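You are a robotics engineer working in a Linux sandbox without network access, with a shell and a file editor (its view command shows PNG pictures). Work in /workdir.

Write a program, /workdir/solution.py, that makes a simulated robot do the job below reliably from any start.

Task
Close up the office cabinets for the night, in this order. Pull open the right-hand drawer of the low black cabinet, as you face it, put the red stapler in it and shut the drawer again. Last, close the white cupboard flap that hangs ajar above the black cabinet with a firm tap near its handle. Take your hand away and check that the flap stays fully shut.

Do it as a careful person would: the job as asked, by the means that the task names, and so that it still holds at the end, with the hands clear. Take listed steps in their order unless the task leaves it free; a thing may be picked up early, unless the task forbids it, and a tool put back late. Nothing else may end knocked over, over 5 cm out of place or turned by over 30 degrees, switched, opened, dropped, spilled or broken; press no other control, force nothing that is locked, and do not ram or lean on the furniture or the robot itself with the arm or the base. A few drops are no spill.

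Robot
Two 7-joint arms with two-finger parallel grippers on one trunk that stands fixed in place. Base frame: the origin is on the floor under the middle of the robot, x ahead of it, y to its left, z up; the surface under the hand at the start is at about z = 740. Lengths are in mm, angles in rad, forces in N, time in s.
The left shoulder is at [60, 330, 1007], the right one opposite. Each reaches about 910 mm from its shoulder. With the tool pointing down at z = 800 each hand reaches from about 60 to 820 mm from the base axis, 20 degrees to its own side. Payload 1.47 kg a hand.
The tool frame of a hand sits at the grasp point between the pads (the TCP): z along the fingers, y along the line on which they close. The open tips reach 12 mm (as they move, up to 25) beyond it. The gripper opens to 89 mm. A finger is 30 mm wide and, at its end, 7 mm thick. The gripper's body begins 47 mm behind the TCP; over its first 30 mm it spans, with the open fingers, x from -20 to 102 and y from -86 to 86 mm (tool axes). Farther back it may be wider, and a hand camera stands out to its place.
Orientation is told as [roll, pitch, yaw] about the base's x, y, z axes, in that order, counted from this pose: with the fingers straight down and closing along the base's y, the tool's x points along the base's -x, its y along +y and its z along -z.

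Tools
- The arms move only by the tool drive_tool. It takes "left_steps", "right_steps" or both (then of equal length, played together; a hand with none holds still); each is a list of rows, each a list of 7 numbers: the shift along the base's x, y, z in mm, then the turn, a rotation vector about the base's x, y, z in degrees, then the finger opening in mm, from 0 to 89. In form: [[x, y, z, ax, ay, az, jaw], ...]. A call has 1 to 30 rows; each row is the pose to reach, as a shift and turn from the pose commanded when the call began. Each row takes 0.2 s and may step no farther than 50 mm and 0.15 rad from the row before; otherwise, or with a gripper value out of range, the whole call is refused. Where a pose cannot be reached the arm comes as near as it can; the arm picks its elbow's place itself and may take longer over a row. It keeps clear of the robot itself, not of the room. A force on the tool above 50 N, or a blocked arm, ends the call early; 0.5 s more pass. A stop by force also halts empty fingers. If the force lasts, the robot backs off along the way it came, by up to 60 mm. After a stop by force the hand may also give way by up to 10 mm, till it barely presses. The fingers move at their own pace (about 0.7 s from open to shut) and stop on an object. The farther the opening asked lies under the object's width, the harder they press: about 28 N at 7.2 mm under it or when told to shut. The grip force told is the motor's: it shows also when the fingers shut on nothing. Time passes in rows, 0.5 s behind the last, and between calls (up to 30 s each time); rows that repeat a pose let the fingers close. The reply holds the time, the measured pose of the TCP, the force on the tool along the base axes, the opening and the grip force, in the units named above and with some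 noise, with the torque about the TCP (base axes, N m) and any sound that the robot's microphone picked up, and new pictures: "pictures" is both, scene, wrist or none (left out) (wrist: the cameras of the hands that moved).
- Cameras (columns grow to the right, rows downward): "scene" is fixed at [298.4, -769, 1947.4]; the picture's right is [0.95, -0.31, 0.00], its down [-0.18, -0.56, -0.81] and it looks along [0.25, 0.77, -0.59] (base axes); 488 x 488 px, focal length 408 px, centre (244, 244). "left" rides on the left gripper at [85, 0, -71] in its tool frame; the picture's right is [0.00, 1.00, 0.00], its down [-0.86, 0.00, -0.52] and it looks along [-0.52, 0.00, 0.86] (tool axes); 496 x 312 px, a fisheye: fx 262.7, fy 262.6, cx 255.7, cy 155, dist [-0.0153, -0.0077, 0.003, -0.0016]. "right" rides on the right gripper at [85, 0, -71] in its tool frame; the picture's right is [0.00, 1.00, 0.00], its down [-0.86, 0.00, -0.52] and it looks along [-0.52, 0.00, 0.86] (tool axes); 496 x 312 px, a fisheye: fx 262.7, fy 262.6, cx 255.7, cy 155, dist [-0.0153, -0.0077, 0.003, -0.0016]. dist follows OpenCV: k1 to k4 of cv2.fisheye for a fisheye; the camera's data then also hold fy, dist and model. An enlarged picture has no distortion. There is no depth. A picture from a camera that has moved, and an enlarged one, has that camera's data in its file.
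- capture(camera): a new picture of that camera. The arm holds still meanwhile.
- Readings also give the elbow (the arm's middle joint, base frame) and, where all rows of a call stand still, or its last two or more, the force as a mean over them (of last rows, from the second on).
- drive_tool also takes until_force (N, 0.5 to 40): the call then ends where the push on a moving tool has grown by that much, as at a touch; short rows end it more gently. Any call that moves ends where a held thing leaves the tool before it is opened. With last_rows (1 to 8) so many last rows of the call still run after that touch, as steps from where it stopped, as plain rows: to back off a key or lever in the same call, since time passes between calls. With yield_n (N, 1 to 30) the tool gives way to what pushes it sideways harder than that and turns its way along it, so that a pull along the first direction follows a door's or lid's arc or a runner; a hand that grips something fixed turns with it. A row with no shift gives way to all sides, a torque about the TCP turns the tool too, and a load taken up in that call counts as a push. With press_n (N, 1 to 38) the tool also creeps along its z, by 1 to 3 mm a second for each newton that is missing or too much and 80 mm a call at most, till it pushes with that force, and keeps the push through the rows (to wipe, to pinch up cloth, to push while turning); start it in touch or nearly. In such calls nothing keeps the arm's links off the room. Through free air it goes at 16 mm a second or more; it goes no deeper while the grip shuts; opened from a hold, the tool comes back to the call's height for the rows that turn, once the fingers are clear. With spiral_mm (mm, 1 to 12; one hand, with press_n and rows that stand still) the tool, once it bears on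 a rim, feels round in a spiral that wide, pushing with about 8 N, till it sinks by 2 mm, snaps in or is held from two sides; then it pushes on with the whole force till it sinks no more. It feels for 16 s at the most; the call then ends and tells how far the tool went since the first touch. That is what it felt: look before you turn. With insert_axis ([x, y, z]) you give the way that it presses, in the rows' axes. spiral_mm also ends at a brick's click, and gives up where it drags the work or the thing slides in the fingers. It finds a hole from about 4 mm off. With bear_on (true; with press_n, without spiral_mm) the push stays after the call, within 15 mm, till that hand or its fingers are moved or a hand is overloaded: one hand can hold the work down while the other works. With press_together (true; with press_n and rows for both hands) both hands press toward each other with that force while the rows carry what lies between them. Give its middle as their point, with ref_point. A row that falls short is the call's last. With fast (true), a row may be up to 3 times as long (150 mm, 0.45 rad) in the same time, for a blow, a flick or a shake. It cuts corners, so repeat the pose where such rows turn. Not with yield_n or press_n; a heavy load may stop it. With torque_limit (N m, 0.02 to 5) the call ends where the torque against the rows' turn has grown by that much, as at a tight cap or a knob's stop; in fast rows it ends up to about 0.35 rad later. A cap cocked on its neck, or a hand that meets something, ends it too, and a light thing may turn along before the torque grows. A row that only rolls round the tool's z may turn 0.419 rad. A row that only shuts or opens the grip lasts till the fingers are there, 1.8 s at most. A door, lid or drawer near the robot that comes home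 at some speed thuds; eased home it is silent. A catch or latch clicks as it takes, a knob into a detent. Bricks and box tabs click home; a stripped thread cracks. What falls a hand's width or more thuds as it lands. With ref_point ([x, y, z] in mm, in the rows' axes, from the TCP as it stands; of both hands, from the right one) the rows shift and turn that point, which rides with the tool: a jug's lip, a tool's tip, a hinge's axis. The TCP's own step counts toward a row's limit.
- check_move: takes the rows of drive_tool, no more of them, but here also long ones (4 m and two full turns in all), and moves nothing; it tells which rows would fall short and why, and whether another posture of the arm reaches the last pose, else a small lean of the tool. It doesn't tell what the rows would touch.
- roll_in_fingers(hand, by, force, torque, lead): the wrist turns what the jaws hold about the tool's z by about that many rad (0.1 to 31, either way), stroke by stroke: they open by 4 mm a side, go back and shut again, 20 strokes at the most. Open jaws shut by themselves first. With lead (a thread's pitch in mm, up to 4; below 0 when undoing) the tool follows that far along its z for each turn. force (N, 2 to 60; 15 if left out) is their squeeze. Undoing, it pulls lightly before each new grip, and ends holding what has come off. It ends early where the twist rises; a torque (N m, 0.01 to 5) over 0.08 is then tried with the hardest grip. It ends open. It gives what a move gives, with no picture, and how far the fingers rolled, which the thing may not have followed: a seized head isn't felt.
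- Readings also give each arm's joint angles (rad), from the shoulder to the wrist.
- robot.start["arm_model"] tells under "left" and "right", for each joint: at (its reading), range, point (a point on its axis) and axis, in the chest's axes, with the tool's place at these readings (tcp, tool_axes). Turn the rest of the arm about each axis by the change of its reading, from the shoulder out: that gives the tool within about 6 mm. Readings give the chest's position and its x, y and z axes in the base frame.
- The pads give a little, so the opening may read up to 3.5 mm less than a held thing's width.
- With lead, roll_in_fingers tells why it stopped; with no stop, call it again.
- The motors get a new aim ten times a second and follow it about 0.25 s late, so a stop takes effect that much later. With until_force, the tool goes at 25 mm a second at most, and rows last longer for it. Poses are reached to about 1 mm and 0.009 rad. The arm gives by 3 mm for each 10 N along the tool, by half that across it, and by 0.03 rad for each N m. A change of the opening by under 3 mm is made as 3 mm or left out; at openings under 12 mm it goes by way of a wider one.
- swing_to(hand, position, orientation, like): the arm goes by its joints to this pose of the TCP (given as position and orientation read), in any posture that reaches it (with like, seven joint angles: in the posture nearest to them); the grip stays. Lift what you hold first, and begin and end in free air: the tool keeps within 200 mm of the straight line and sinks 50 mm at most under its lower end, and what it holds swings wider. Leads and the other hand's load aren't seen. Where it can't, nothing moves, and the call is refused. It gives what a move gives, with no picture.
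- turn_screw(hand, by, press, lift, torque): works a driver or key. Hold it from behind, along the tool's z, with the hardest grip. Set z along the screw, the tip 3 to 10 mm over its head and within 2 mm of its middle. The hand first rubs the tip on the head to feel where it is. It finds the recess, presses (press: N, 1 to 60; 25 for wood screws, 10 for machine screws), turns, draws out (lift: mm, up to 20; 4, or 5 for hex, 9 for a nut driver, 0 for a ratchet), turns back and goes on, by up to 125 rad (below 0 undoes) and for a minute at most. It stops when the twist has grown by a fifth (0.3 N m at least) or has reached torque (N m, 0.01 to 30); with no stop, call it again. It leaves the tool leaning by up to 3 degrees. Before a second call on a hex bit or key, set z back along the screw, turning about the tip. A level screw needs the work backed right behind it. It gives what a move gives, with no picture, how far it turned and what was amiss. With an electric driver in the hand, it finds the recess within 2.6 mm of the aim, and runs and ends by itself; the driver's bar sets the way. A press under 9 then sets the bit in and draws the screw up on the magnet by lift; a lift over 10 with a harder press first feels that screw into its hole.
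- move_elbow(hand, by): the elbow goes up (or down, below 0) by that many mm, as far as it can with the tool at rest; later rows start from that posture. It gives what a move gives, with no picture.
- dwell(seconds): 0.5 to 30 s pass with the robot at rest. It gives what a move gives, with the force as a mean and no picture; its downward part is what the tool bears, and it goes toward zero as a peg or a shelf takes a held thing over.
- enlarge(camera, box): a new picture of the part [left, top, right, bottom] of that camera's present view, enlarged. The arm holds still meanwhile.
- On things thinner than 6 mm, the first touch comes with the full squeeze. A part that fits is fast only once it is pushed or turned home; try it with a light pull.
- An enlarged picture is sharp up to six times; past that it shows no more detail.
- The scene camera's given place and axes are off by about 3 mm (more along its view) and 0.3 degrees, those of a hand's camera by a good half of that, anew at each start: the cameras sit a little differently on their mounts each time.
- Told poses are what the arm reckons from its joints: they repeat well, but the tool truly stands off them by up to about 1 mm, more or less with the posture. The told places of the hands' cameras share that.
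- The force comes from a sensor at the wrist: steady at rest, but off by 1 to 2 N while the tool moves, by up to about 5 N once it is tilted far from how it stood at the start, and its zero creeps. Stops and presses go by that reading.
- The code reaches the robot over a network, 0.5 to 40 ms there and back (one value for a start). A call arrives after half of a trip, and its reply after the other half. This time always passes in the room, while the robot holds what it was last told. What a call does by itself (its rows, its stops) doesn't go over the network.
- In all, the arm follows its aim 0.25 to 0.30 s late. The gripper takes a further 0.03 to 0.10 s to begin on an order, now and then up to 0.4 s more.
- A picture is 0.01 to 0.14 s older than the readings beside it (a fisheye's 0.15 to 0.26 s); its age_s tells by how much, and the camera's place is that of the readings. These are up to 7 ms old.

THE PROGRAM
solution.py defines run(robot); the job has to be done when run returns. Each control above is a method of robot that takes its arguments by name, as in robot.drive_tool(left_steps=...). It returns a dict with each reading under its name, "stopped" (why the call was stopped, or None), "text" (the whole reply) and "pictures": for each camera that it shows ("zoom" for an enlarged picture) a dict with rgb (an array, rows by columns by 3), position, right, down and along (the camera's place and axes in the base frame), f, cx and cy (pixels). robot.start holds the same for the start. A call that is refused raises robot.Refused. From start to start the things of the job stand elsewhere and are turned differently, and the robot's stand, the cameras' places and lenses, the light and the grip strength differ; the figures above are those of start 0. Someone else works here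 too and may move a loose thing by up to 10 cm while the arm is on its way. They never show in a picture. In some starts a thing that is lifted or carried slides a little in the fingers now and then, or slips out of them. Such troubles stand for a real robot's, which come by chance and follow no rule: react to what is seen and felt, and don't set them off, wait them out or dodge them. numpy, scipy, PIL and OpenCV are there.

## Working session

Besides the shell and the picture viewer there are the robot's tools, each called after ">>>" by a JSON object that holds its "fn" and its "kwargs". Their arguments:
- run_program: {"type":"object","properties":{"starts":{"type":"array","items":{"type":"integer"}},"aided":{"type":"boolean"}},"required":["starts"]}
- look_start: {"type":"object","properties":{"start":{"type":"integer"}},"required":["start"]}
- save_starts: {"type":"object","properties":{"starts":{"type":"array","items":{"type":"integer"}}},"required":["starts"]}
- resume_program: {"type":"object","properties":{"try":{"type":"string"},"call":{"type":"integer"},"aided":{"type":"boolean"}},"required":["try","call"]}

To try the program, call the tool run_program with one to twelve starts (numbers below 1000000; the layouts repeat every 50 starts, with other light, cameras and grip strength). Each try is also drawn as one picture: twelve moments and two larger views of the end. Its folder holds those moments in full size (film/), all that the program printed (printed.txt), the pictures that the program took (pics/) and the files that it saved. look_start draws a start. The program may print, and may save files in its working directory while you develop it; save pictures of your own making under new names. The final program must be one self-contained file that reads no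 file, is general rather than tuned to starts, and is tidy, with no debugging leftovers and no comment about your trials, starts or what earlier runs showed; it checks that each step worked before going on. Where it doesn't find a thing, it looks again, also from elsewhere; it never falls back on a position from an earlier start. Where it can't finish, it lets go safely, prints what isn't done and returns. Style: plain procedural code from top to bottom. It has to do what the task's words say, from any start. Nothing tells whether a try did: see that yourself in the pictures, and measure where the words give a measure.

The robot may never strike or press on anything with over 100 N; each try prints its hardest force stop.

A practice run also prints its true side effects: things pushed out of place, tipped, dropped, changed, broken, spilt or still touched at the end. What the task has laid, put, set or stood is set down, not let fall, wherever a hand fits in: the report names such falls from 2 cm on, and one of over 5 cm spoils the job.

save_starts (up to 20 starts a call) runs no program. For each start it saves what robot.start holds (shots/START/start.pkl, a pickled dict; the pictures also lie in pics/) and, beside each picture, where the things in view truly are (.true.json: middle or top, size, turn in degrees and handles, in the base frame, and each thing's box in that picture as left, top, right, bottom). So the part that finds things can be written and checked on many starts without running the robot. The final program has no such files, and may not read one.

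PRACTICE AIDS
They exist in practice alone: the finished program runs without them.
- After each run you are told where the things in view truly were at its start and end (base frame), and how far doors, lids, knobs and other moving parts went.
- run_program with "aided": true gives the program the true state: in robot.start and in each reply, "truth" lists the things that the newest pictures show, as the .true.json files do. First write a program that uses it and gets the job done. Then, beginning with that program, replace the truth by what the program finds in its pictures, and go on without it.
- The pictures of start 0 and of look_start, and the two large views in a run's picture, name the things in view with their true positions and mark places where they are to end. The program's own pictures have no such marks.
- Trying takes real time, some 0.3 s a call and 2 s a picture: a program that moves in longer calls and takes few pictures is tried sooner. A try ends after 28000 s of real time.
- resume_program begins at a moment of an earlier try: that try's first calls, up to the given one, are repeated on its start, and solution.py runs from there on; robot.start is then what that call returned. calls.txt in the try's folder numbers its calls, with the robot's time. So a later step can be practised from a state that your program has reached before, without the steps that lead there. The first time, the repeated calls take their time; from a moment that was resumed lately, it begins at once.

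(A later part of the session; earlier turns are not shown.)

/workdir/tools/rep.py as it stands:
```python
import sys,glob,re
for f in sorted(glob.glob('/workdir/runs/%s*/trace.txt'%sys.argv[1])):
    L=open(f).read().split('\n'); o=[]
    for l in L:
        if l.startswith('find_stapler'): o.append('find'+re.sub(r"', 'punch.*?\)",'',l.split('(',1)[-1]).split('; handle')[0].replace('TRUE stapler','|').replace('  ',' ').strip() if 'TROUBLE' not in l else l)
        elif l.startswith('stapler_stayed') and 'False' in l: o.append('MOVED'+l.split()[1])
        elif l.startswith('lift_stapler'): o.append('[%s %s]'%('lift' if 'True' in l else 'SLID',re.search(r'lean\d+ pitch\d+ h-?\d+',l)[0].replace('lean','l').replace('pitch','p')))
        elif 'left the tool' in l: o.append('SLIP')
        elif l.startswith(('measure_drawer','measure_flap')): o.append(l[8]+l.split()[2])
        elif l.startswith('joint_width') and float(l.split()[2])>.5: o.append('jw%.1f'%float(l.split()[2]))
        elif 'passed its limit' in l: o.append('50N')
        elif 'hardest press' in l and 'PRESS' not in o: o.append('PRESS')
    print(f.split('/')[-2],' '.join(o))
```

```bash
cd /workdir && python3 tools/rep.py 027
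```

```text
027_start66 d297.0 find'[ 45. 69. 955.] h-174 r0 [lift l4 p62 h33] find'[ -2. -104. 812.] h-174 r0 d0.1 f19.75 jw2.6 f0.0
027_start67 d299.4 find'[ 10. 74. 955.] h-15 r0 [lift l0 p72 h30] find'[ -1. -108. 812.] h-15 r0 d0.8 f18.75 50N jw2.9 f0.0
027_start68 d298.2 find'[ 1. 181. 955.] h24 r0 [lift l4 p62 h51] find'[-15. 75. 955.] h27 r0 [lift l1 p72 h30] find'[ -2. -108. 812.] h28 r0 d0.0 f19.0 jw2.6 f0.0
027_start69 d296.1 find'[ 45. 132. 955.] h-61 r0 [lift l36 p54 h55] find'[-45. 72. 955.] h-3 r0 [lift l0 p72 h30] find'[ -0. -105. 812.] h-2 r0 d25.1 d0.0 f20.25 50N jw2.8 f0.0
027_start70 d295.2 find'[ 36. 104. 955.] h-128 r0 [lift l1 p62 h33] find'[ -2. -102. 812.] h-128 r0 d0.0 f19.75 jw2.1 f0.0
027_start71 d294.8 find'[ -4. 116. 955.] h-25 r0 MOVED#4 [lift l31 p43 h55] find'[-15. 75. 955.] h24 r0 [lift l0 p62 h32] find'[  2. -106. 812.] h24 r0 d0.0 f20.0 jw2.9 f0.0
027_start72 d296.4 find'[ 32. 139. 955.] h44 r0 [lift l5 p38 h51] find'[ 20. 74. 955.] h24 r0 [lift l0 p54 h39] find'[ -4. -93. 812.] h21 r0 d0.0 f19.25 jw2.5 f0.0
027_start73 d295.8 find'[ 40. 132. 955.] h41 r0 MOVED#4 find'[-19. 104. 955.] h45 r0 [lift l2 p62 h32] find'[ -2. -105. 812.] h44 r0 d0.5 f19.5 jw2.4 f0.0
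027_start74 d297.4 find'[ 39. 68. 955.] h-151 r0 [lift l0 p85 h29] find'[ -1. -106. 812.] h-150 r0 d0.0 f19.25 50N jw2.7 f0.0
027_start76 d297.5 find'[ 49. 108. 955.] h-86 r0 [lift l0 p72 h30] find'[ -0. -108. 812.] h-86 r0 d0.0 f19.0 jw3.0 f0.0
027_start77 d296.1 find'[ 55. 112. 955.] h-11 r0 [lift l5 p54 h38] SLIP find'[ 11. -59. 831.] h-16 r-90 d0.0 f20.0 50N jw2.5 f0.0
027_start79 d298.5 find'[ 42. 146. 955.] h12 r0 [lift l1 p72 h30] find'[ -1. -106. 812.] h13 r0 d0.1 f20.25 jw2.4 f0.0
```

```bash
cd /workdir && grep -B2 -A2 "^lift_stapler" runs/027_start77/trace.txt | cut -c1-330; echo; grep -h -E "until_force': 12|yield_n" runs/027_start69/trace.txt | cut -c1-330; echo; grep -h -E "until_force': 12" runs/02[47]*/trace.txt | sed -E "s/.*(n[0-9]+ \[.*\]) miss.*(F \[[^]]*\]).*(w [0-9.]+).*(row [0-9]+).*one(.*)/\1 \2 \3 \4 \5/" | cut -c1-120; grep -h "fast" runs/02[47]*/trace.txt | grep stopped | sed -E "s/.*(n[0-9]+ \[[^]]*\]) miss.*(row [0-9]+).*/\1 \2/"
```

```text
stapler_stayed #6 True [ 57. 113. 955.] h-11 r0 
   play l t58 n1 [  40.  116. 1006.] miss 1 F [ 0.2 -0.1 -2.3] T [ 0.09  0.02 -0.03] w 36.0 q [ 0.3  1.  -0.1  0.7  0.5  1.  -1. ]   
lift_stapler #7 True (array([205,  40, 300, 311]), array([205,  40, 300, 311]), 36.0, 28.2, 'lean5 pitch54 h38') 
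   play l t62 n15 [ -15. -103.  915.] miss 24 F [ 0.4 -0.  -0.4] T [ 0.03 -0.01 -0.04] w 0.0 q [ 0.6  0.4 -0.   1.8  0.6  0.3 -1. ]  stopped in row 15 (left hand): the held thing left the tool; the commanded pose is now the measured  ['heard: thud']
   play l t64 n3 [ -15. -102.  915.] miss 1 F [ 0.4 -0.1 -0.3] T [ 0.04 -0.01 -0.02] w 79.5 q [ 0.6  0.4 -0.1  1.8  0.6  0.3 -1. ]   

   play l t19 n3 [-73.  -8. 861.] miss 0 F [-0.6 -0.   0.1] T [-0.55 -0.38  0.54] w 11.5 q [ 0.9  0.6 -0.2  1.8 -1.6  0.9  0.9] {'yield_n': 4}  
   play l t115 n3 [ -73. -304.  861.] miss 0 F [-0.3 -0.1  0. ] T [-0.54 -0.51  0.3 ] w 12.1 q [ 1.3  0.8 -0.1  1.6 -1.2  1.3  0.8] {'yield_n': 4}  
   play l t127 n21 [-77. -33. 861.] miss 40 F [1.2 3.4 0.1] T [-0.54 -0.42  0.41] w 11.2 q [ 1.   0.6 -0.3  1.9 -1.6  0.9  1. ] {'until_force': 12} stopped in row 19 (left hand): the force on the tool changed by as much as was asked; the commanded  
   play l t141 n3 [-53. -32. 861.] miss 0 F [0.1 0.7 0.1] T [-0.56 -0.49  0.18] w 12.1 q [ 1.   0.7 -0.4  1.8 -1.5  0.9  0.9] {'yield_n': 4}  
   play l t144 n3 [-54.  -7. 861.] miss 15 F [-1.4 -0.   0. ] T [-0.6  -0.72 -0.01] w 11.5 q [ 1.   0.7 -0.4  1.7 -1.5  0.8  0.9] {'until_force': 12} stopped in row 3 (left hand): the force on the tool changed by as much as was asked; the commanded p ['heard: thud']

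   play l t120 n21 [-69.  -7. 861.] miss 15 F [ 0.5 -1.1  0.5] T [-0.42 -0.32  0.55] w 11.5 q [ 0.9  0.7 -0.4  1.8 -1.6 
   play l t123 n21 [-51.  -6. 861.] miss 14 F [ 0.   0.6 -0.5] T [-0.67 -0.81  0.21] w 12.8 q [ 1.1  0.8 -0.6  1.6 -1.6 
   play l t152 n21 [-56.  -7. 861.] miss 15 F [-3.8 -1.2  2.6] T [-0.66 -0.72  0.24] w 13.2 q [ 0.9  0.8 -0.4  1.6 -1.7 
   play l t129 n21 [-71.  -8. 861.] miss 15 F [2.9 1.6 1. ] T [-0.66 -0.75  0.14] w 11.2 q [ 1.   0.7 -0.4  1.8 -1.6  0.
   play l t143 n21 [-71.  -8. 862.] miss 15 F [3.  0.2 1.5] T [-0.4  -0.55  0.31] w 11.5 q [ 0.8  0.6 -0.1  1.8 -1.7  1.
   play l t146 n21 [-71.  -7. 863.] miss 14 F [ 0.8 -0.3  0.2] T [-0.08 -0.72  0.49] w 10.5 q [-0.6 -0.2  0.5  2.8 -1.5 
   play l t153 n21 [-71.  -7. 860.] miss 14 F [ 1.5  2.  -0.9] T [-0.61 -0.75 -0.17] w 11.2 q [ 1.   0.7 -0.4  1.8 -1.6 
   play l t121 n21 [-55.  -6. 861.] miss 13 F [-3.  -0.8  0.4] T [-0.52 -0.49  0.03] w 14.0 q [ 1.1  0.8 -0.6  1.6 -1.6 
   play l t94 n21 [-71.  -7. 861.] miss 15 F [3.9 1.  0.6] T [-0.56 -0.34  0.57] w 11.2 q [ 0.8  0.6 -0.2  1.8 -1.7  1. 
   play l t95 n21 [-69.  -6. 863.] miss 15 F [ 1.5  0.3 -1.1] T [ 0.1  -0.7   0.24] w 10.8 q [-0.3 -0.2  0.2  2.8 -1.5  
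   play l t125 n21 [-70.  -7. 861.] miss 14 F [ 3.5 -0.6 -0.4] T [-0.56 -0.47  0.62] w 10.7 q [ 0.8  0.6 -0.2  1.8 -1.6 
   play l t127 n21 [-77. -33. 861.] miss 40 F [1.2 3.4 0.1] T [-0.54 -0.42  0.41] w 11.2 q [ 1.   0.6 -0.3  1.9 -1.6  0.
   play l t144 n3 [-54.  -7. 861.] miss 15 F [-1.4 -0.   0. ] T [-0.6  -0.72 -0.01] w 11.5 q [ 1.   0.7 -0.4  1.7 -1.5  
   play l t91 n21 [-54.  -6. 861.] miss 14 F [-1.1  0.1  0.1] T [-0.62 -0.62  0.24] w 13.3 q [ 1.   0.6 -0.3  1.9 -1.8  
   play l t135 n21 [-57.  -5. 861.] miss 14 F [-0.3  0.7 -1.4] T [-0.6  -0.92  0.15] w 12.9 q [ 1.1  0.9 -0.7  1.6 -1.6 
   play l t120 n21 [-52.  -6. 862.] miss 14 F [3.7 0.3 1.2] T [-0.72 -0.64  0.24] w 12.8 q [ 1.   0.8 -0.5  1.6 -1.6  0.
   play l t106 n21 [-72.  -8. 861.] miss 15 F [ 1.4 -0.3  1. ] T [-0.66 -0.53  0.28] w 11.2 q [ 0.8  0.6 -0.2  1.8 -1.7 
   play l t95 n21 [-70.  -6. 863.] miss 14 F [ 2.5 -0.5  1. ] T [-0.11 -0.63  0.41] w 10.8 q [-0.8 -0.2  0.7  2.8 -1.5  
   play l t96 n21 [-71.  -5. 863.] miss 14 F [-1.  -0.7  2.2] T [ 0.01 -0.71  0.41] w 10.0 q [-0.8 -0.2  0.7  2.8 -1.5  
   play l t90 n21 [-74.  -7. 861.] miss 14 F [-1.2  0.4  1.9] T [-0.52 -0.82  0.06] w 11.2 q [ 0.8  0.6 -0.2  1.9 -1.7  
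   play l t94 n21 [-74.  -7. 861.] miss 15 F [-1.7  1.4 -0.2] T [ 0.03 -0.99  0.09] w 11.2 q [ 0.  -0.1  0.2  2.9 -1.6  
n9 [-215.  198. 1476.] row 6
n9 [-217.  201. 1476.] row 6
n9 [-216.  195. 1477.] row 6
n9 [-216.  200. 1477.] row 6
n9 [-213.  197. 1475.] row 6
```

```bash
cd /workdir && cat mk.sh && ./mk.sh && wc -l solution.py && sed -n 1,400p solution.py
```

```text
#!/bin/bash
cd /workdir
cat src/a_head.py src/b_move.py src/c0_cam.py src/c1_cab.py src/c2_fit.py src/d_steps.py > solution.py
case $1 in spy) cat tools/spy.py >> solution.py;; esac
1067 solution.py
"""Close up the office cabinets: stapler into the right-hand drawer, then tap the flap shut.

The left arm does the work. Places are told in the cabinet's frame: its origin is on the
floor under the middle of the shut drawer's handle, x runs to the right along the front,
y into the cabinet and z up. Where that frame stands is found from pictures at each run.
Lengths are in mm; headings, pitches and rolls are in degrees.
"""
from contextlib import suppress
from itertools import accumulate, chain, islice, product
from types import SimpleNamespace

import cv2
import numpy as np
from scipy import ndimage
from scipy.optimize import least_squares, minimize
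from scipy.spatial.transform import Rotation

# Sizes of the furniture and the stapler.
COUNTER_Z = 955.0
DRAWER_FLOOR_Z = 812.0
HANDLE_Z = 858.0
HANDLE_LENGTH = 200.0
HANDLE_STANDOFF = 30.0
DRAWER_PITCH = 441.0
WALL_Y = 222.0
FLAP_HINGE_Z = 1778.0
FLAP_HEIGHT = 413.0
FLAP_MIDDLE_X = -204.0
FLAP_WIDTH = 604.0
FLAP_HANDLE_DOWN = 358.0
FLAP_AJAR = 20.0
STAPLER_LENGTH = 150.0
STAPLER_WIDTH = 38.0
STAPLER_BOX = (-STAPLER_LENGTH / 2, STAPLER_LENGTH / 2, -STAPLER_WIDTH / 2, STAPLER_WIDTH / 2, 0, 61)

# What the arm keeps clear of, as boxes: x from, x to, y from, y to, z from, z to.
FIXED_BOXES = {
    "counter": (-1130, 800, 15, 600, 912, COUNTER_Z),
    "fronts": (-1130, 800, HANDLE_STANDOFF, 600, 0, 912),
    "other handles": (-1130, -230, -8, 30, 0, 870),
    "door handle": (100, 230, -8, 30, 0, 760),
    "papers": (-890, -250, 20, 230, COUNTER_Z, 967),
    "binders": (-1130, -460, WALL_Y, 600, 900, 1290),
    "archive": (-460, -20, 250, 600, 900, 1200),
    "cupboards": (-1130, 105, WALL_Y, 600, 1360, 2400),
    "wall": (105, 800, WALL_Y, 600, 900, 2400),
    "tall cupboard": (-2000, -1120, WALL_Y, 600, 0, 2400),
    "bottles": (157, 475, 105, 190, 900, 1270),
    "side table": (-15, 800, -1700, -228, 0, 742),
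}
# The robot's own plate, mast and head, in the base frame.
ROBOT_BOXES = [(-170, 150, -460, 460, 0, 745), (-145, -65, -40, 40, 0, 1500), (-190, 30, -130, 130, 1450, 1750)]

# The arm as balls: link, middle (from the shoulder, with the arm upright) and radius.
ARM_BALLS = np.array([
    (1, 0, -70, 0, 60), (1, 0, -70, 70, 60), (1, 0, 0, 110, 60), (1, 0, 0, 180, 58),
    (2, 15, -15, 235, 60), (2, 52, -25, 293, 60), (2, 52, 25, 293, 60),
    (3, 52, 80, 293, 58), (3, 10, 80, 340, 58), (3, -25, 65, 390, 58),
    (3, -25, 0, 390, 58), (3, -25, 0, 450, 55),
    (4, -25, 10, 510, 55), (4, -25, 55, 565, 55), (4, -25, 65, 635, 52),
    (5, -25, 0, 635, 52), (5, -60, 0, 670, 52), (5, -101, 0, 630, 52), (5, -101, 0, 685, 50),
], float)
# The hand without its fingers as balls: middle (tool axes) and radius.
HAND_BALLS = np.array([
    (0, -30, -68, 36), (0, 0, -68, 34), (0, 30, -68, 36), (0, -22, -115, 44), (0, 22, -115, 44),
    (0, 0, -160, 48), (0, 50, -165, 18), (-44, 0, -100, 30), (88, 0, -80, 30), (55, 0, -108, 18),
], float)
NO_LOAD = np.zeros((0, 4))
LEAST_GAP = 3.0
LEAST_ELBOW_BEND = 0.68
JOINT_MARGIN = 0.08
LARGEST_TURN = 2.6


class Trouble(Exception):
    """A step can't be finished."""


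# ---------------------------------------------------------------- poses

def frame(position=(0, 0, 0), heading=0.0):
    """The upright frame at a position, turned about z by heading."""
    result = np.eye(4)
    result[:3, :3] = Rotation.from_euler("z", heading, degrees=True).as_matrix()
    result[:3, 3] = position
    return result


def hand_pose(position, heading, pitch, roll=0.0):
    """The tool pointing along heading and pitch below level; at roll 0 its camera is on top."""
    result = frame(position)
    angles = [heading, pitch + 90, roll + 180]
    result[:3, :3] = Rotation.from_euler("ZYZ", angles, degrees=True).as_matrix()
    return result


def shifted(pose, by):
    return frame(by) @ pose


def backed(pose, distance):
    """The pose drawn back along the tool's own z."""
    return pose @ frame((0, 0, -distance))


def turned_about(pose, point, angle):
    """The pose turned about the upright line through a point."""
    return frame(point, angle) @ shifted(pose, -point)


def carry(pose, points):
    """Points given in a frame, told in that frame's parent."""
    return np.asarray(points, float) @ pose[:3, :3].T + pose[:3, 3]


def turn_between(start, end):
    return Rotation.from_matrix(end[:3, :3] @ start[:3, :3].T).as_rotvec()


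def steps_through(start, poses, step=40.0):
    """Straight lines from start through the poses, cut into steps that a row can make."""
    result = []
    for end in poses:
        shift, turn = end[:3, 3] - start[:3, 3], turn_between(start, end)
        count = int(max(np.linalg.norm(shift) / step, np.linalg.norm(turn) / step * 300)) + 1
        parts = np.arange(1, count + 1)[:, None] / count
        steps = np.tile(start, (count, 1, 1))
        steps[:, :3, 3] += parts * shift
        steps[:, :3, :3] = Rotation.from_rotvec(parts * turn).as_matrix() @ start[:3, :3]
        result.extend(steps)
        start = end
    return result


def flap_frame(angle):
    """At the middle of the flap's hinge: x along it, y into the panel, z up the panel."""
    result = frame((FLAP_MIDDLE_X, WALL_Y, FLAP_HINGE_Z))
    result[:3, :3] = Rotation.from_euler("x", -angle, degrees=True).as_matrix()
    return result


# ---------------------------------------------------------------- the arm's model

def joint_moves(axes, points, angles):
    """How each link is moved when the joints turn by these angles."""
    moves = np.tile(np.eye(4), (len(angles), 1, 1))
    moves[:, :3, :3] = Rotation.from_rotvec(axes * np.array(angles)[:, None]).as_matrix()
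    moves[:, :3, 3] = points - np.einsum("nij,nj->ni", moves[:, :3, :3], points)
    return np.array(list(accumulate(moves, np.matmul)))


def moved_axes(moves, axes, points):
    turns = moves[:, :3, :3]
    return (np.einsum("nij,nj->ni", turns, axes),
            np.einsum("nij,nj->ni", turns, points) + moves[:, :3, 3])


def tool_pose(arm, joints):
    return joint_moves(arm.axes, arm.points, joints)[-1] @ arm.tool


def upright_arm(start, side):
    """An arm's joint axes and tool in the base frame, with all joints at zero."""
    model = start["arm_model"][side]
    axes, points = np.array(model["axis"]), np.array(model["point"]) + start["chest position"]
    axes /= np.linalg.norm(axes, axis=1, keepdims=True)
    tool = frame(np.add(model["tcp"], start["chest position"]))
    tool[:3, :3] = Rotation.from_matrix(np.transpose(model["tool_axes"])).as_matrix()
    moves = joint_moves(axes, points, -np.array(model["at"]))
    axes, points = moved_axes(moves, axes, points)
    return SimpleNamespace(axes=axes, points=points, tool=moves[-1] @ tool,
                           range=np.array(model["range"]))


def hand_balls(jaw):
    """The hand with its fingers at this opening as balls, in the tool's axes."""
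    tip = 25 - 13 * (jaw / 89) ** 2
    finger = np.array([(-11, 4, tip - 4, 5), (11, 4, tip - 4, 5), (-9, 7, tip - 18, 8),
                       (9, 7, tip - 18, 8), (0, 10, tip - 44, 16), (0, 30, tip - 78, 16)])
    finger[:, 1] += jaw / 2
    return np.vstack([HAND_BALLS, finger, finger * (1, -1, 1, 1)])


def body_balls(arm, joints, jaw, load=NO_LOAD):
    """Middles (base frame) and radii of the balls that cover an arm, its hand and its load."""
    moves = joint_moves(arm.axes, arm.points, joints)
    own = moves[ARM_BALLS[:, 0].astype(int)]
    links = np.einsum("nij,nj->ni", own[:, :3, :3], ARM_BALLS[:, 1:4] + arm.points[0])
    hand = np.vstack([hand_balls(jaw), load])
    middles = np.vstack([links + own[:, :3, 3], carry(moves[-1] @ arm.tool, hand[:, :3])])
    return middles, np.r_[ARM_BALLS[:, 4], hand[:, 3]]


def next_posture(arm, joints, goal):
    """The joints that the arm takes on a short step to goal (base frame), or None."""
    start = joints
    for _ in range(8):
        moves = joint_moves(arm.axes, arm.points, joints)
        tool = moves[-1] @ arm.tool
        miss = np.r_[(goal[:3, 3] - tool[:3, 3]) / 300, turn_between(tool, goal)]
        if np.linalg.norm(miss) < 0.003:
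            inside = np.abs(joints - arm.range.mean(1)) < np.ptp(arm.range, axis=1) / 2 - JOINT_MARGIN
            smooth = np.abs(joints - start).max() < 0.6
            return joints if inside.all() and smooth and joints[3] > LEAST_ELBOW_BEND else None
        axes, points = moved_axes(moves, arm.axes, arm.points)
        jacobian = np.vstack([np.cross(axes, tool[:3, 3] - points).T / 300, axes.T])
        joints = joints + jacobian.T @ np.linalg.solve(jacobian @ jacobian.T + 1e-3 * np.eye(6), miss)
    return None


# ---------------------------------------------------------------- keeping clear

def room_boxes(job):
    """The furniture and the things on it as they are now: name, (frame, box in that frame)."""
    drawer, flap = frame((0, -job.drawer_out, 0)), flap_frame(job.flap_angle)
    half_flap, half_handle = FLAP_WIDTH / 2, HANDLE_LENGTH / 2 + 6
    boxes = {name: (np.eye(4), box) for name, box in FIXED_BOXES.items()}
    boxes.update({
        "drawer front": (drawer, (-216, 216, HANDLE_STANDOFF, 66, 783, 914)),
        "drawer handle": (drawer, (-half_handle, half_handle, -6, 30, HANDLE_Z - 6, HANDLE_Z + 6)),
        "drawer left": (drawer, (-210, -180, 50, 500, 783, 900)),
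        "drawer right": (drawer, (180, 210, 50, 500, 783, 900)),
        "drawer floor": (drawer, (-210, 210, 50, 500, 783, DRAWER_FLOOR_Z)),
        "flap": (flap, (-half_flap, half_flap, 0, 20, -FLAP_HEIGHT, 0)),
        "flap handle": (flap, (-half_handle, half_handle, -38, 0,
                               -FLAP_HANDLE_DOWN - 7, -FLAP_HANDLE_DOWN + 7)),
        "colour meter": (frame((105, -496, 740), -60), (-70, 70, -92, 92, 0, 232)),
    })
    if job.punch is not None:
        boxes["punch"] = (job.punch, (-60, 60, -55, 55, 0, 55))
        boxes["punch lever"] = (job.punch, (-58, 58, -55, 5, 0, 83))
    if job.stapler is not None:
        boxes["stapler"] = (job.stapler, STAPLER_BOX)
    return boxes


def packed(boxes):
    """A list of (frame, box) as three arrays: the inverse frames, the low corners, the high corners."""
    frames, sizes = (np.array(part, float) for part in zip(*boxes))
    return np.linalg.inv(frames), sizes[:, 0::2], sizes[:, 1::2]


def obstacles(job, without=()):
    """The boxes that are in the left arm's way now, placed in the base frame."""
    other = body_balls(job.arms["right"], job.now["right_joint angles"], 89)[0]
    own = [*ROBOT_BOXES, np.ravel([other.min(0) - 60, other.max(0) + 60], "F")]
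    room = [(job.cabinet @ place, box) for name, (place, box) in room_boxes(job).items() if name not in without]
    return packed(room + [(np.eye(4), box) for box in own])


def gap(boxes, middles, radii):
    """The least distance between the balls (base frame) and the boxes."""
    frames, lows, highs = boxes
    local = middles @ frames[:, :3, :3].transpose(0, 2, 1) + frames[:, None, :3, 3]
    outside = np.maximum(np.maximum(lows[:, None] - local, local - highs[:, None]), 0)
    return (np.linalg.norm(outside, axis=2) - radii).min()


def rehearse(job, joints, poses, jaw, without=(), load=NO_LOAD):
    """The joints after a move through the poses; None if it is out of reach or not clear."""
    if joints is None:
        return None
    arm, boxes = job.arms["left"], obstacles(job, without)
    start = tool_pose(arm, joints)
    least = min(LEAST_GAP, gap(boxes, *body_balls(arm, joints, jaw, load)) - 1)
    poses = [job.cabinet @ pose for pose in poses]
    if any(np.linalg.norm(turn_between(*leg)) > LARGEST_TURN for leg in zip([start, *poses], poses)):
        return None
    for step in steps_through(start, poses, 25.0):
        joints = next_posture(arm, joints, step)
        if joints is None or gap(boxes, *body_balls(arm, joints, jaw, load)) < least:
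            return None
    return joints


# ---------------------------------------------------------------- moving

TOOL_AT_ZERO = np.diag([-1.0, 1.0, -1.0])
TRAVEL_Z = 1120.0
OVERVIEW = hand_pose((-90, -100, 1190), 45, 30)


def told_pose(job, side="left"):
    """A tool's measured pose in the base frame."""
    pose = frame(job.now[side + "_position"])
    pose[:3, :3] = Rotation.from_euler("xyz", job.now[side + "_orientation"]).as_matrix() @ TOOL_AT_ZERO
    return pose


def hand(job):
    """The left tool's measured pose in the cabinet's frame."""
    return np.linalg.inv(job.cabinet) @ told_pose(job)


def joints_now(job, side="left"):
    return np.array(job.now[side + "_joint angles"])


def play(job, side, steps, jaw, **options):
    """Drive a tool over steps in the base frame. Returns why it was stopped, or None."""
    start = told_pose(job, side)
    for first in range(0, len(steps), 30):
        part = steps[first:first + 30]
        rows = [np.r_[step[:3, 3] - start[:3, 3], np.degrees(turn_between(start, step)), jaw].tolist()
                for step in part]
        job.now = job.robot.drive_tool(**{side + "_steps": rows}, **options)
        if job.now["stopped"]:
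            break
        start = part[-1]
    return job.now["stopped"]


def drive(job, poses, step=40.0, **options):
    """Drive the left tool through poses in the cabinet's frame."""
    steps = steps_through(told_pose(job), [job.cabinet @ pose for pose in poses], step)
    return play(job, "left", steps, job.jaw, **options)


def set_jaw(job, opening, **options):
    """Open or shut the fingers with the tool at rest. Returns the opening reached."""
    job.jaw = float(opening)
    play(job, "left", [told_pose(job)] * 3, job.jaw, **options)
    return job.now["left_grip_width"]


def supposing(job, **changes):
    """A copy of what is known, with changes, to plan a later move in."""
    return SimpleNamespace(**{**vars(job), **changes})


def at_travel_height(pose):
    return shifted(pose, (0, 0, max(0.0, TRAVEL_Z - pose[2, 3])))


def ways_to(job, goal, lead_in):
    """Lists of poses that end at goal, the plainest first. Some go by the lead-in poses."""
    here = hand(job)
    up = [at_travel_height(here), at_travel_height(goal)]
    yield [goal]
    if lead_in:
        yield [*lead_in, goal]
    yield [up[0], goal]
    yield [*up, goal]
    yield [shifted(goal, (0, 0, min(here[2, 3], TRAVEL_Z) - goal[2, 3])), goal]
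    yield [up[0], OVERVIEW, *lead_in, goal]
    halfway = shifted(here, (goal[:3, 3] - here[:3, 3]) / 2 + (0, -60, -20))
    for roll in (-90, 90):
        yield [halfway @ frame(heading=roll), *lead_in, goal]


def detours_to(job, goal):
    """Ways to goal by one pose that is drawn at random near the middle of the straight way."""
    steps, chance = steps_through(hand(job), [goal], 10.0), np.random.default_rng(0)
    for roll in (0, 180) * 20:
        middle = shifted(steps[len(steps) // 2], chance.normal((0, -30, 30), 70))
        yield [middle @ frame(heading=roll), goal]


def first_clear(job, ways, jaw, without=()):
    """The first way that is clear and the joints at its end, or (None, None)."""
    for way in ways:
        joints = rehearse(job, joints_now(job), way, jaw, without)
        if joints is not None:
            return way, joints
    return None, None


def plan_way(job, goal, jaw, lead_in=()):
    return first_clear(job, ways_to(job, goal, lead_in), jaw)


def follow(job, way, jaw=None):
    """Drive along a planned way through free air and make sure that the tool got there."""
    job.jaw = job.jaw if jaw is None else float(jaw)
    for poses, tolerance in ((way, 3.0), (way[-1:], 10.0)):
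        stopped = drive(job, poses)
        if stopped:
            raise Trouble(f"the arm was stopped on its way: {stopped}")
        if np.linalg.norm(hand(job)[:3, 3] - way[-1][:3, 3]) < tolerance:
            return
    raise Trouble("the arm did not get to its place")


def travel(job, goal):
    """Go to goal and open the fingers. False, with nothing moved, if there is no clear way."""
    way, _ = first_clear(job, chain(ways_to(job, goal, ()), detours_to(job, goal)), 89.0)
    if way:
        follow(job, way, 89.0)
    return way is not None


def go_to_overview(job):
    """Go to where the hand's camera overlooks the cabinet, in the posture it had there first."""
    if not travel(job, OVERVIEW):
        raise Trouble("there is no clear way for the arm")
    joints, boxes = joints_now(job), obstacles(job)
    if job.posture is None:
        job.posture = joints
    swing = (body_balls(job.arms["left"], between, job.jaw) for between in np.linspace(joints, job.posture, 20))
    if np.abs(joints - job.posture).max() > 0.25 and all(gap(boxes, *balls) > LEAST_GAP for balls in swing):
```

```bash
cd /workdir && sed -n 400,740p solution.py
```

```text
    if np.abs(joints - job.posture).max() > 0.25 and all(gap(boxes, *balls) > LEAST_GAP for balls in swing):
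        with suppress(job.robot.Refused):
            job.now = job.robot.swing_to(hand="left", position=list(job.now["left_position"]),
                                         orientation=list(job.now["left_orientation"]),
                                         like=job.posture.tolist())


def withdraw(job, ways, without):
    """Draw the hand back from the things named in without, by the first clear way."""
    way, _ = first_clear(job, ways, job.jaw, without)
    if way:
        follow(job, way)


def park_right_arm(job):
    """Turn the right arm outward about its shoulder, out of the way and out of the view."""
    shoulder, pose = job.arms["right"].points[0], told_pose(job, "right")
    arc = [turned_about(pose, shoulder, -turn) for turn in (25, 50)]
    play(job, "right", steps_through(pose, arc), 89.0)


# ---------------------------------------------------------------- pictures

RED = np.array([1.0, -1.0, 0.0])
BLUE = np.array([0.0, -1.2, 1.0])
# Where else to look from: a shift and a turn of the hand.
OTHER_VIEWS = [((70, 0, 0), 0), ((100, -20, 0), -10), ((-60, -40, 40), 10), ((0, -80, 60), 0)]


def look(job):
    """A picture from the left hand's camera, taken once the arm has come to rest."""
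    job.now = job.robot.dwell(seconds=0.5)
    return job.robot.capture(camera="left")["pictures"]["left"]


def pictures_from(job, *views):
    """Pictures from these poses and, for as long as more are asked for, from others near them."""
    for (shift, turn), view in product([((0, 0, 0), 0), *OTHER_VIEWS], views):
        if travel(job, shifted(turned_about(view, view[:3, 3], turn), shift)):
            yield look(job)


def camera_axes(picture):
    return np.array([picture["right"], picture["down"], picture["along"]])


def bent(picture, angle):
    """How far from the centre, in focal lengths, a ray at this angle meets the picture."""
    if picture.get("model") != "fisheye":
        return np.tan(np.minimum(angle, 1.5))
    angle = np.minimum(angle, 1.5)
    return angle * np.polyval([*picture["dist"][::-1], 1.0], angle ** 2)


def project(picture, points):
    """The pixels (column, row) at which points in the base frame are seen."""
    local = (points - picture["position"]) @ camera_axes(picture).T
    aside = np.hypot(local[..., 0], local[..., 1]) + 1e-9
    scale = bent(picture, np.arctan2(aside, local[..., 2])) / aside
    focal = np.array([picture["f"], picture.get("fy", picture["f"])])
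    return local[..., :2] * scale[..., None] * focal + (picture["cx"] - 0.5, picture["cy"] - 0.5)


def sight_lines(picture, pixels):
    """Unit directions in the base frame along which these pixels look."""
    focal = np.array([picture["f"], picture.get("fy", picture["f"])])
    flat = (pixels - np.array([picture["cx"] - 0.5, picture["cy"] - 0.5])) / focal
    aside = np.linalg.norm(flat, axis=-1, keepdims=True) + 1e-9
    angles = np.linspace(0, 1.4, 500)
    angle = np.interp(aside, bent(picture, angles), angles)
    return np.concatenate([flat / aside * np.sin(angle), np.cos(angle)], -1) @ camera_axes(picture)


def log_brightness(picture, blur):
    return np.log(cv2.GaussianBlur(picture["rgb"].mean(2).astype(np.float32), (0, 0), blur) + 6)


def values_at(job, picture, image, points):
    """What an image made from the picture holds where points in the cabinet's frame are seen."""
    pixels = project(picture, carry(job.cabinet, points))
    return ndimage.map_coordinates(image, [pixels[..., 1], pixels[..., 0]], order=1, mode="nearest")


def hidden_by_arms(job, picture):
    """Which pixels the arms and fingers may cover, and the picture's rim."""
    height, width = picture["rgb"].shape[:2]
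    lines = sight_lines(picture, np.dstack(np.meshgrid(np.arange(width), np.arange(height))))
    hidden = np.ones((height, width), bool)
    hidden[1:-1, 1:-1] = False
    for side, arm in job.arms.items():
        middles, radii = body_balls(arm, joints_now(job, side), job.now[side + "_grip_width"])
        middles += (told_pose(job, side) - tool_pose(arm, joints_now(job, side)))[:3, 3]
        for middle, radius in zip(middles - picture["position"], radii):
            if np.linalg.norm(middle) > 2 * radius:
                hidden |= lines @ middle > np.sqrt(middle @ middle - radius ** 2)
    return cv2.dilate(hidden.astype(np.uint8), np.ones((7, 7))) > 0


def coloured_patches(picture, colour):
    """The border pixels of the patches of a colour (weights of red, green, blue), strongest first."""
    rgb = cv2.GaussianBlur(picture["rgb"].astype(np.float32), (0, 0), 0.9)
    excess = rgb @ colour
    cores, count = ndimage.label(ndimage.binary_opening(excess > 0.25 * (rgb.max(2) + 12), iterations=2))
    weights = ndimage.sum(excess, cores, np.arange(1, count + 1))
    for label in np.argsort(-weights)[:6] + 1:
        core = cores == label
        level = np.percentile(excess[core], 70)
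        patches = ndimage.label(ndimage.binary_opening(excess > 0.45 * level, np.ones((3, 3))))[0]
        patch = patches == np.bincount(patches[core], patches[core] > 0).argmax()
        if 80 < patch.sum() < patch.size / 3:
            yield np.argwhere(patch & ~ndimage.binary_erosion(patch))[:, ::-1]


def outline_of(job, picture, pixels, hidden):
    """How far a patch reaches in each direction across the line of sight to it.

    Directions in which something hidden may be cutting the patch short are marked as cut.
    """
    lines = sight_lines(picture, pixels) @ job.cabinet[:3, :3]
    sight = lines.mean(0) / np.linalg.norm(lines.mean(0))
    lengthwise = np.linalg.svd(lines - np.outer(lines @ sight, sight), full_matrices=False)[2][0]
    around = np.radians(np.arange(0, 360, 10))
    directions = np.outer(np.cos(around), lengthwise) + np.outer(np.sin(around), np.cross(sight, lengthwise))
    reach = lines @ directions.T / (lines @ sight)[:, None]
    outermost = reach > reach.max(0) - 1 / picture["f"]
    return SimpleNamespace(eye=carry(np.linalg.inv(job.cabinet), picture["position"]), sight=sight,
                           lengthwise=lengthwise, directions=directions, reach=reach.max(0),
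                           cut=outermost[hidden[pixels[:, 1], pixels[:, 0]]].any(0))


def outline_misfit(outline, points):
    """By how many mm the hull of the points stands out from the outline, in each direction."""
    lines = points - outline.eye
    depth = np.maximum(lines @ outline.sight, 20)
    misfit = ((lines @ outline.directions.T / depth[:, None]).max(0) - outline.reach) * depth.mean()
    return np.where(outline.cut, np.minimum(misfit, 0), misfit)


# ---------------------------------------------------------------- finding the cabinet

SHADES = {"counter": 0.25, "fronts": 0.0, "papers": 0.55, "binders": 0.45, "archive": 0.2, "cupboards": 1.0,
          "flap": 1.0, "wall": 1.0, "tall cupboard": 1.0, "bottles": 0.85, "side table": 0.3}
OTHER_SHADE = 0.35
LEAST_ROOM_MATCH = 0.5
LEAST_HANDLE_CONTRAST = 0.35


def shade_samples(job, picture, spacing):
    """The eye, and a grid of sight lines past the arms with the standardised brightness on each."""
    free = np.argwhere(~hidden_by_arms(job, picture)[spacing // 2::spacing, spacing // 2::spacing])
    rows, columns = (free * spacing + spacing // 2).T
    brightness = log_brightness(picture, spacing / 4)[rows, columns]
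    return (picture["position"], sight_lines(picture, np.c_[columns, rows]),
            (brightness - brightness.mean()) / brightness.std())


def likeness(boxes, samples, places, heading):
    """For each place of the cabinet, how well its dark and white parts match the picture."""
    eye, lines, brightness = samples
    turn, nearest, shades = frame(heading=heading)[:3, :3], np.inf, OTHER_SHADE
    for to_box, low, high, shade in zip(*boxes, SHADES.values()):
        eyes = carry(to_box, (eye - places) @ turn).T[:, :, None]
        slowness = 1 / (to_box[:3, :3] @ turn.T @ lines.T + 1e-9)[:, None]
        first, second = ((side[:, None, None] - eyes) * slowness for side in (low, high))
        enter, leave = np.minimum(first, second).max(0), np.maximum(first, second).min(0)
        hit = (0 < enter) & (enter < leave) & (enter < nearest)
        nearest, shades = np.where(hit, enter, nearest), np.where(hit, shade, shades)
    return shades @ brightness / len(brightness) / (shades.std(1) + 0.02)


def rough_cabinet(job, picture):
    """The cabinet's frame to a few cm from the room's dark and white parts, and how well they match."""
    room = room_boxes(job)
    boxes = packed([room[name] for name in SHADES])
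    coarse, fine = (shade_samples(job, picture, spacing) for spacing in (20, 5))
    stands = np.array(list(product(range(-900, 301, 60), range(-800, -300, 60), [0])))
    guesses = []
    for heading in range(-120, 121, 6):
        places = carry(frame(heading=heading), -stands)
        scores = likeness(boxes, coarse, places, heading)
        guesses.append((-scores.max(), *places[scores.argmax(), :2], heading))
    fits = [minimize(lambda guess: -likeness(boxes, fine, np.array([[*guess[:2], 0]]), guess[2])[0], first,
                     method="Nelder-Mead", options={"initial_simplex": first + np.diag([40, 40, 4, 0])[:, :3],
                                                    "xatol": 0.5, "fatol": 1e-3})
            for first in np.array(sorted(guesses))[:4, 1:]]
    best = min(fits, key=lambda fit: fit.fun)
    return frame((*best.x[:2], 0), best.x[2]), -best.fun


def handle_contrast(job, picture, image, guesses):
    """How clearly a bright bow handle stands out at each guess of (x, y, heading)."""
    bar = [((x, 0, HANDLE_Z), (0, 11, 0)) for x in np.linspace(-88, 88, 17)]
    posts = [((x, y, HANDLE_Z), (11, 0, 0)) for x in (-100, 100) for y in (11, 15, 19, 23, 27)]
    middles, aside = np.array(bar + posts).transpose(1, 0, 2)
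    points = np.array([middles, middles - aside, middles + aside])
    turns = Rotation.from_euler("z", guesses[:, 2:], degrees=True).as_matrix()
    points = np.einsum("gij,spj->sgpi", turns, points) + (guesses * (1, 1, 0))[:, None]
    on, *beside = values_at(job, picture, image, points)
    return (on - np.maximum(*beside)).mean(1)


def find_handle(job, view, xs, ys, headings):
    """The pose on the floor under the drawer's handle, sought near these guesses."""
    guesses = np.array(list(product(xs, ys, headings)), float)
    for picture in pictures_from(job, view):
        image = log_brightness(picture, 1.2)
        first = guesses[handle_contrast(job, picture, image, guesses).argmax()]
        fit = minimize(lambda guess: -handle_contrast(job, picture, image, guess[None])[0], first,
                       method="Nelder-Mead",
                       options={"initial_simplex": first + np.diag([2, 2, 1, 0])[:, :3], "xatol": 0.05})
        if -fit.fun > LEAST_HANDLE_CONTRAST:
            return frame((*fit.x[:2], 0), fit.x[2])
    raise Trouble("the drawer's handle is not to be seen")


def find_cabinet(job):
    """Find the cabinet roughly with the fixed camera, then closely by its drawer's handle."""
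    park_right_arm(job)
    for _ in range(3):
        cabinet, match = rough_cabinet(job, job.robot.capture(camera="scene")["pictures"]["scene"])
        if match > LEAST_ROOM_MATCH:
            job.cabinet, near = cabinet, range(-60, 61, 4)
            job.cabinet = cabinet @ find_handle(job, OVERVIEW, near, near, range(-8, 9, 2))
            go_to_overview(job)
            return
    raise Trouble("the cabinet is not to be seen")


def measure_drawer(job):
    view = shifted(OVERVIEW, (0, -0.7 * job.drawer_out, 0))
    job.drawer_out = max(0.0, -find_handle(job, view, range(-12, 13, 4), range(-380, 21, 3), [0])[1, 3])


# ---------------------------------------------------------------- finding the stapler and the hole punch

# The red arm's cross-sections from mouth to hinge: x, half width, z of bottom, shoulder and top.
RED_ARM_SECTIONS = [(-67, 7, 48, 55, 56), (-60, 14.5, 49, 55, 59), (-32, 17, 45, 54, 59), (0, 17.6, 40, 52, 57.5),
                    (35, 17, 35, 46, 51), (67, 15, 31, 39.5, 43), (71, 7, 32, 40, 41)]
RED_ARM = np.array([(x, side * share * half, z) for x, half, *heights in RED_ARM_SECTIONS
                    for share, z in zip((1, 1, 0.55), heights) for side in (-1, 1)])
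BLUE_LEVER = np.array([(side * x, y, z) for x, y, z in [(49, -62, 84), (54, -40, 75), (49, 37, 41), (50, -23, 36)]
                       for side in (-1, 1)])
LARGEST_MISFIT = 4.0


def resting(roll):
    """The stapler's frame when it rests at the origin, upright (roll 0) or on a side (roll 90 or -90)."""
    pose = frame((0, 0, STAPLER_WIDTH / 2 if roll else 25))
    pose[:3, :3] = Rotation.from_euler("x", roll, degrees=True).as_matrix()
    return pose @ frame((0, 0, -25))


def fit_outline(outline, shape, rest, surface):
    """The poses of a shape resting on a surface that fit the outline, end for end, with their misfits."""
    points = carry(rest, shape)
    ends = outline.sight + 0.01 * np.outer((-1, 1), outline.lengthwise)
    ends = outline.eye + ends * (surface + points[:, 2].mean() - outline.eye[2]) / np.minimum(ends[:, 2:], -0.05)
    along = np.degrees(np.arctan2(*(ends[1] - ends[0])[1::-1]))

    def placed(guess):
        return frame((*guess[:2], surface), guess[2])

    for heading in (along, along + 180):
        middle = ends.mean(0) - carry(frame(heading=heading), points.mean(0))
        fit = least_squares(lambda guess: outline_misfit(outline, carry(placed(guess), points)),
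                            (*middle[:2], heading), max_nfev=30)
        yield np.sqrt(np.sum(fit.fun ** 2) / np.sum(~outline.cut)), placed(fit.x) @ rest


def in_drawer(job, pose):
    """Whether a pose lies on the part of the drawer's floor that can be seen."""
    x, y, z = pose[:3, 3]
    return z < HANDLE_Z and abs(x) < 190 and 50 - job.drawer_out < y < 70


def on_counter(pose):
    x, y, z = pose[:3, 3]
    return z > HANDLE_Z and abs(x) < 500 and 15 < y < 400


def sightings(job, picture, colour, shape, rolls, largest_cut):
    """The poses on the counter or in the drawer in which a coloured shape fits the picture, best first."""
    hidden = hidden_by_arms(job, picture)
    outlines = [outline_of(job, picture, pixels, hidden) for pixels in coloured_patches(picture, colour)]
    fits = [fit for outline, roll, surface in product(outlines, rolls, (COUNTER_Z, DRAWER_FLOOR_Z))
            if outline.cut.mean() < largest_cut for fit in fit_outline(outline, shape, resting(roll), surface)]
    return [pose for misfit, pose in sorted(fits, key=lambda fit: fit[0])
            if (on_counter(pose) and misfit < LARGEST_MISFIT)
            or (in_drawer(job, pose) and misfit < 2 * LARGEST_MISFIT)]


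def stapler_seen(job, picture):
    """Note where the stapler is, and the hole punch beside it, if the picture shows them whole."""
    job.punch = next(iter(sightings(job, picture, BLUE, BLUE_LEVER, [0], 0.3)), job.punch)
    poses = sightings(job, picture, RED, RED_ARM, (0, 90, -90), 0.3)
    job.stapler = next(iter(poses), job.stapler)
    return bool(poses)


def find_stapler(job):
    """Look for the stapler on the counter and in the drawer."""
    go_to_overview(job)
    pictures = pictures_from(job, OVERVIEW, shifted(OVERVIEW, (0, -140, -40)))
    if not any(stapler_seen(job, picture) for picture in pictures):
        raise Trouble("the stapler is not to be seen")


def stapler_stayed(job, picture, tolerance=12.0):
    """Whether a close picture shows the stapler where it is expected. If so, its pose is refined."""
    roll = 90 * round(job.stapler[2, 1])
    ends = [(-STAPLER_LENGTH / 2, 0, 25), (STAPLER_LENGTH / 2, 0, 25)]
    for pose in sightings(job, picture, RED, RED_ARM, [roll], 0.9):
        if np.linalg.norm(carry(pose, ends) - carry(job.stapler, ends), axis=1).max() < tolerance:
            job.stapler = pose
            return True
    return False


def red_extent(picture):
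    """The left, top, right and bottom of the strongest red patch in a picture."""
    pixels = next(coloured_patches(picture, RED), np.zeros((1, 2)))
    return np.r_[pixels.min(0), pixels.max(0)]


# ---------------------------------------------------------------- seeing how the flap stands

FLAP_VIEW = hand_pose((-400, -30, 1490), 80, 0)
LEAST_EDGE_CONTRAST = 0.2
LEAST_JOINT_WIDTH = 1.8


def joint_width(job, picture):
    """How wide the dark joint beside the flap's lower right corner looks, in mm.

    It is seen at a slant, so that the flap covers it unless it is fully home.
    """
    xs, zs = np.meshgrid(FLAP_WIDTH / 2 + np.arange(-40, 40, 0.5), np.arange(10, 85) - FLAP_HEIGHT)
    points = carry(flap_frame(0), np.dstack([xs, 0 * xs, zs]))
    profile = values_at(job, picture, picture["rgb"].mean(2), points).mean(0)
    darkness = 1 - profile / ndimage.grey_closing(profile, 50)
    return 20 * ndimage.uniform_filter1d(darkness, 40)[30:-30].max()
```

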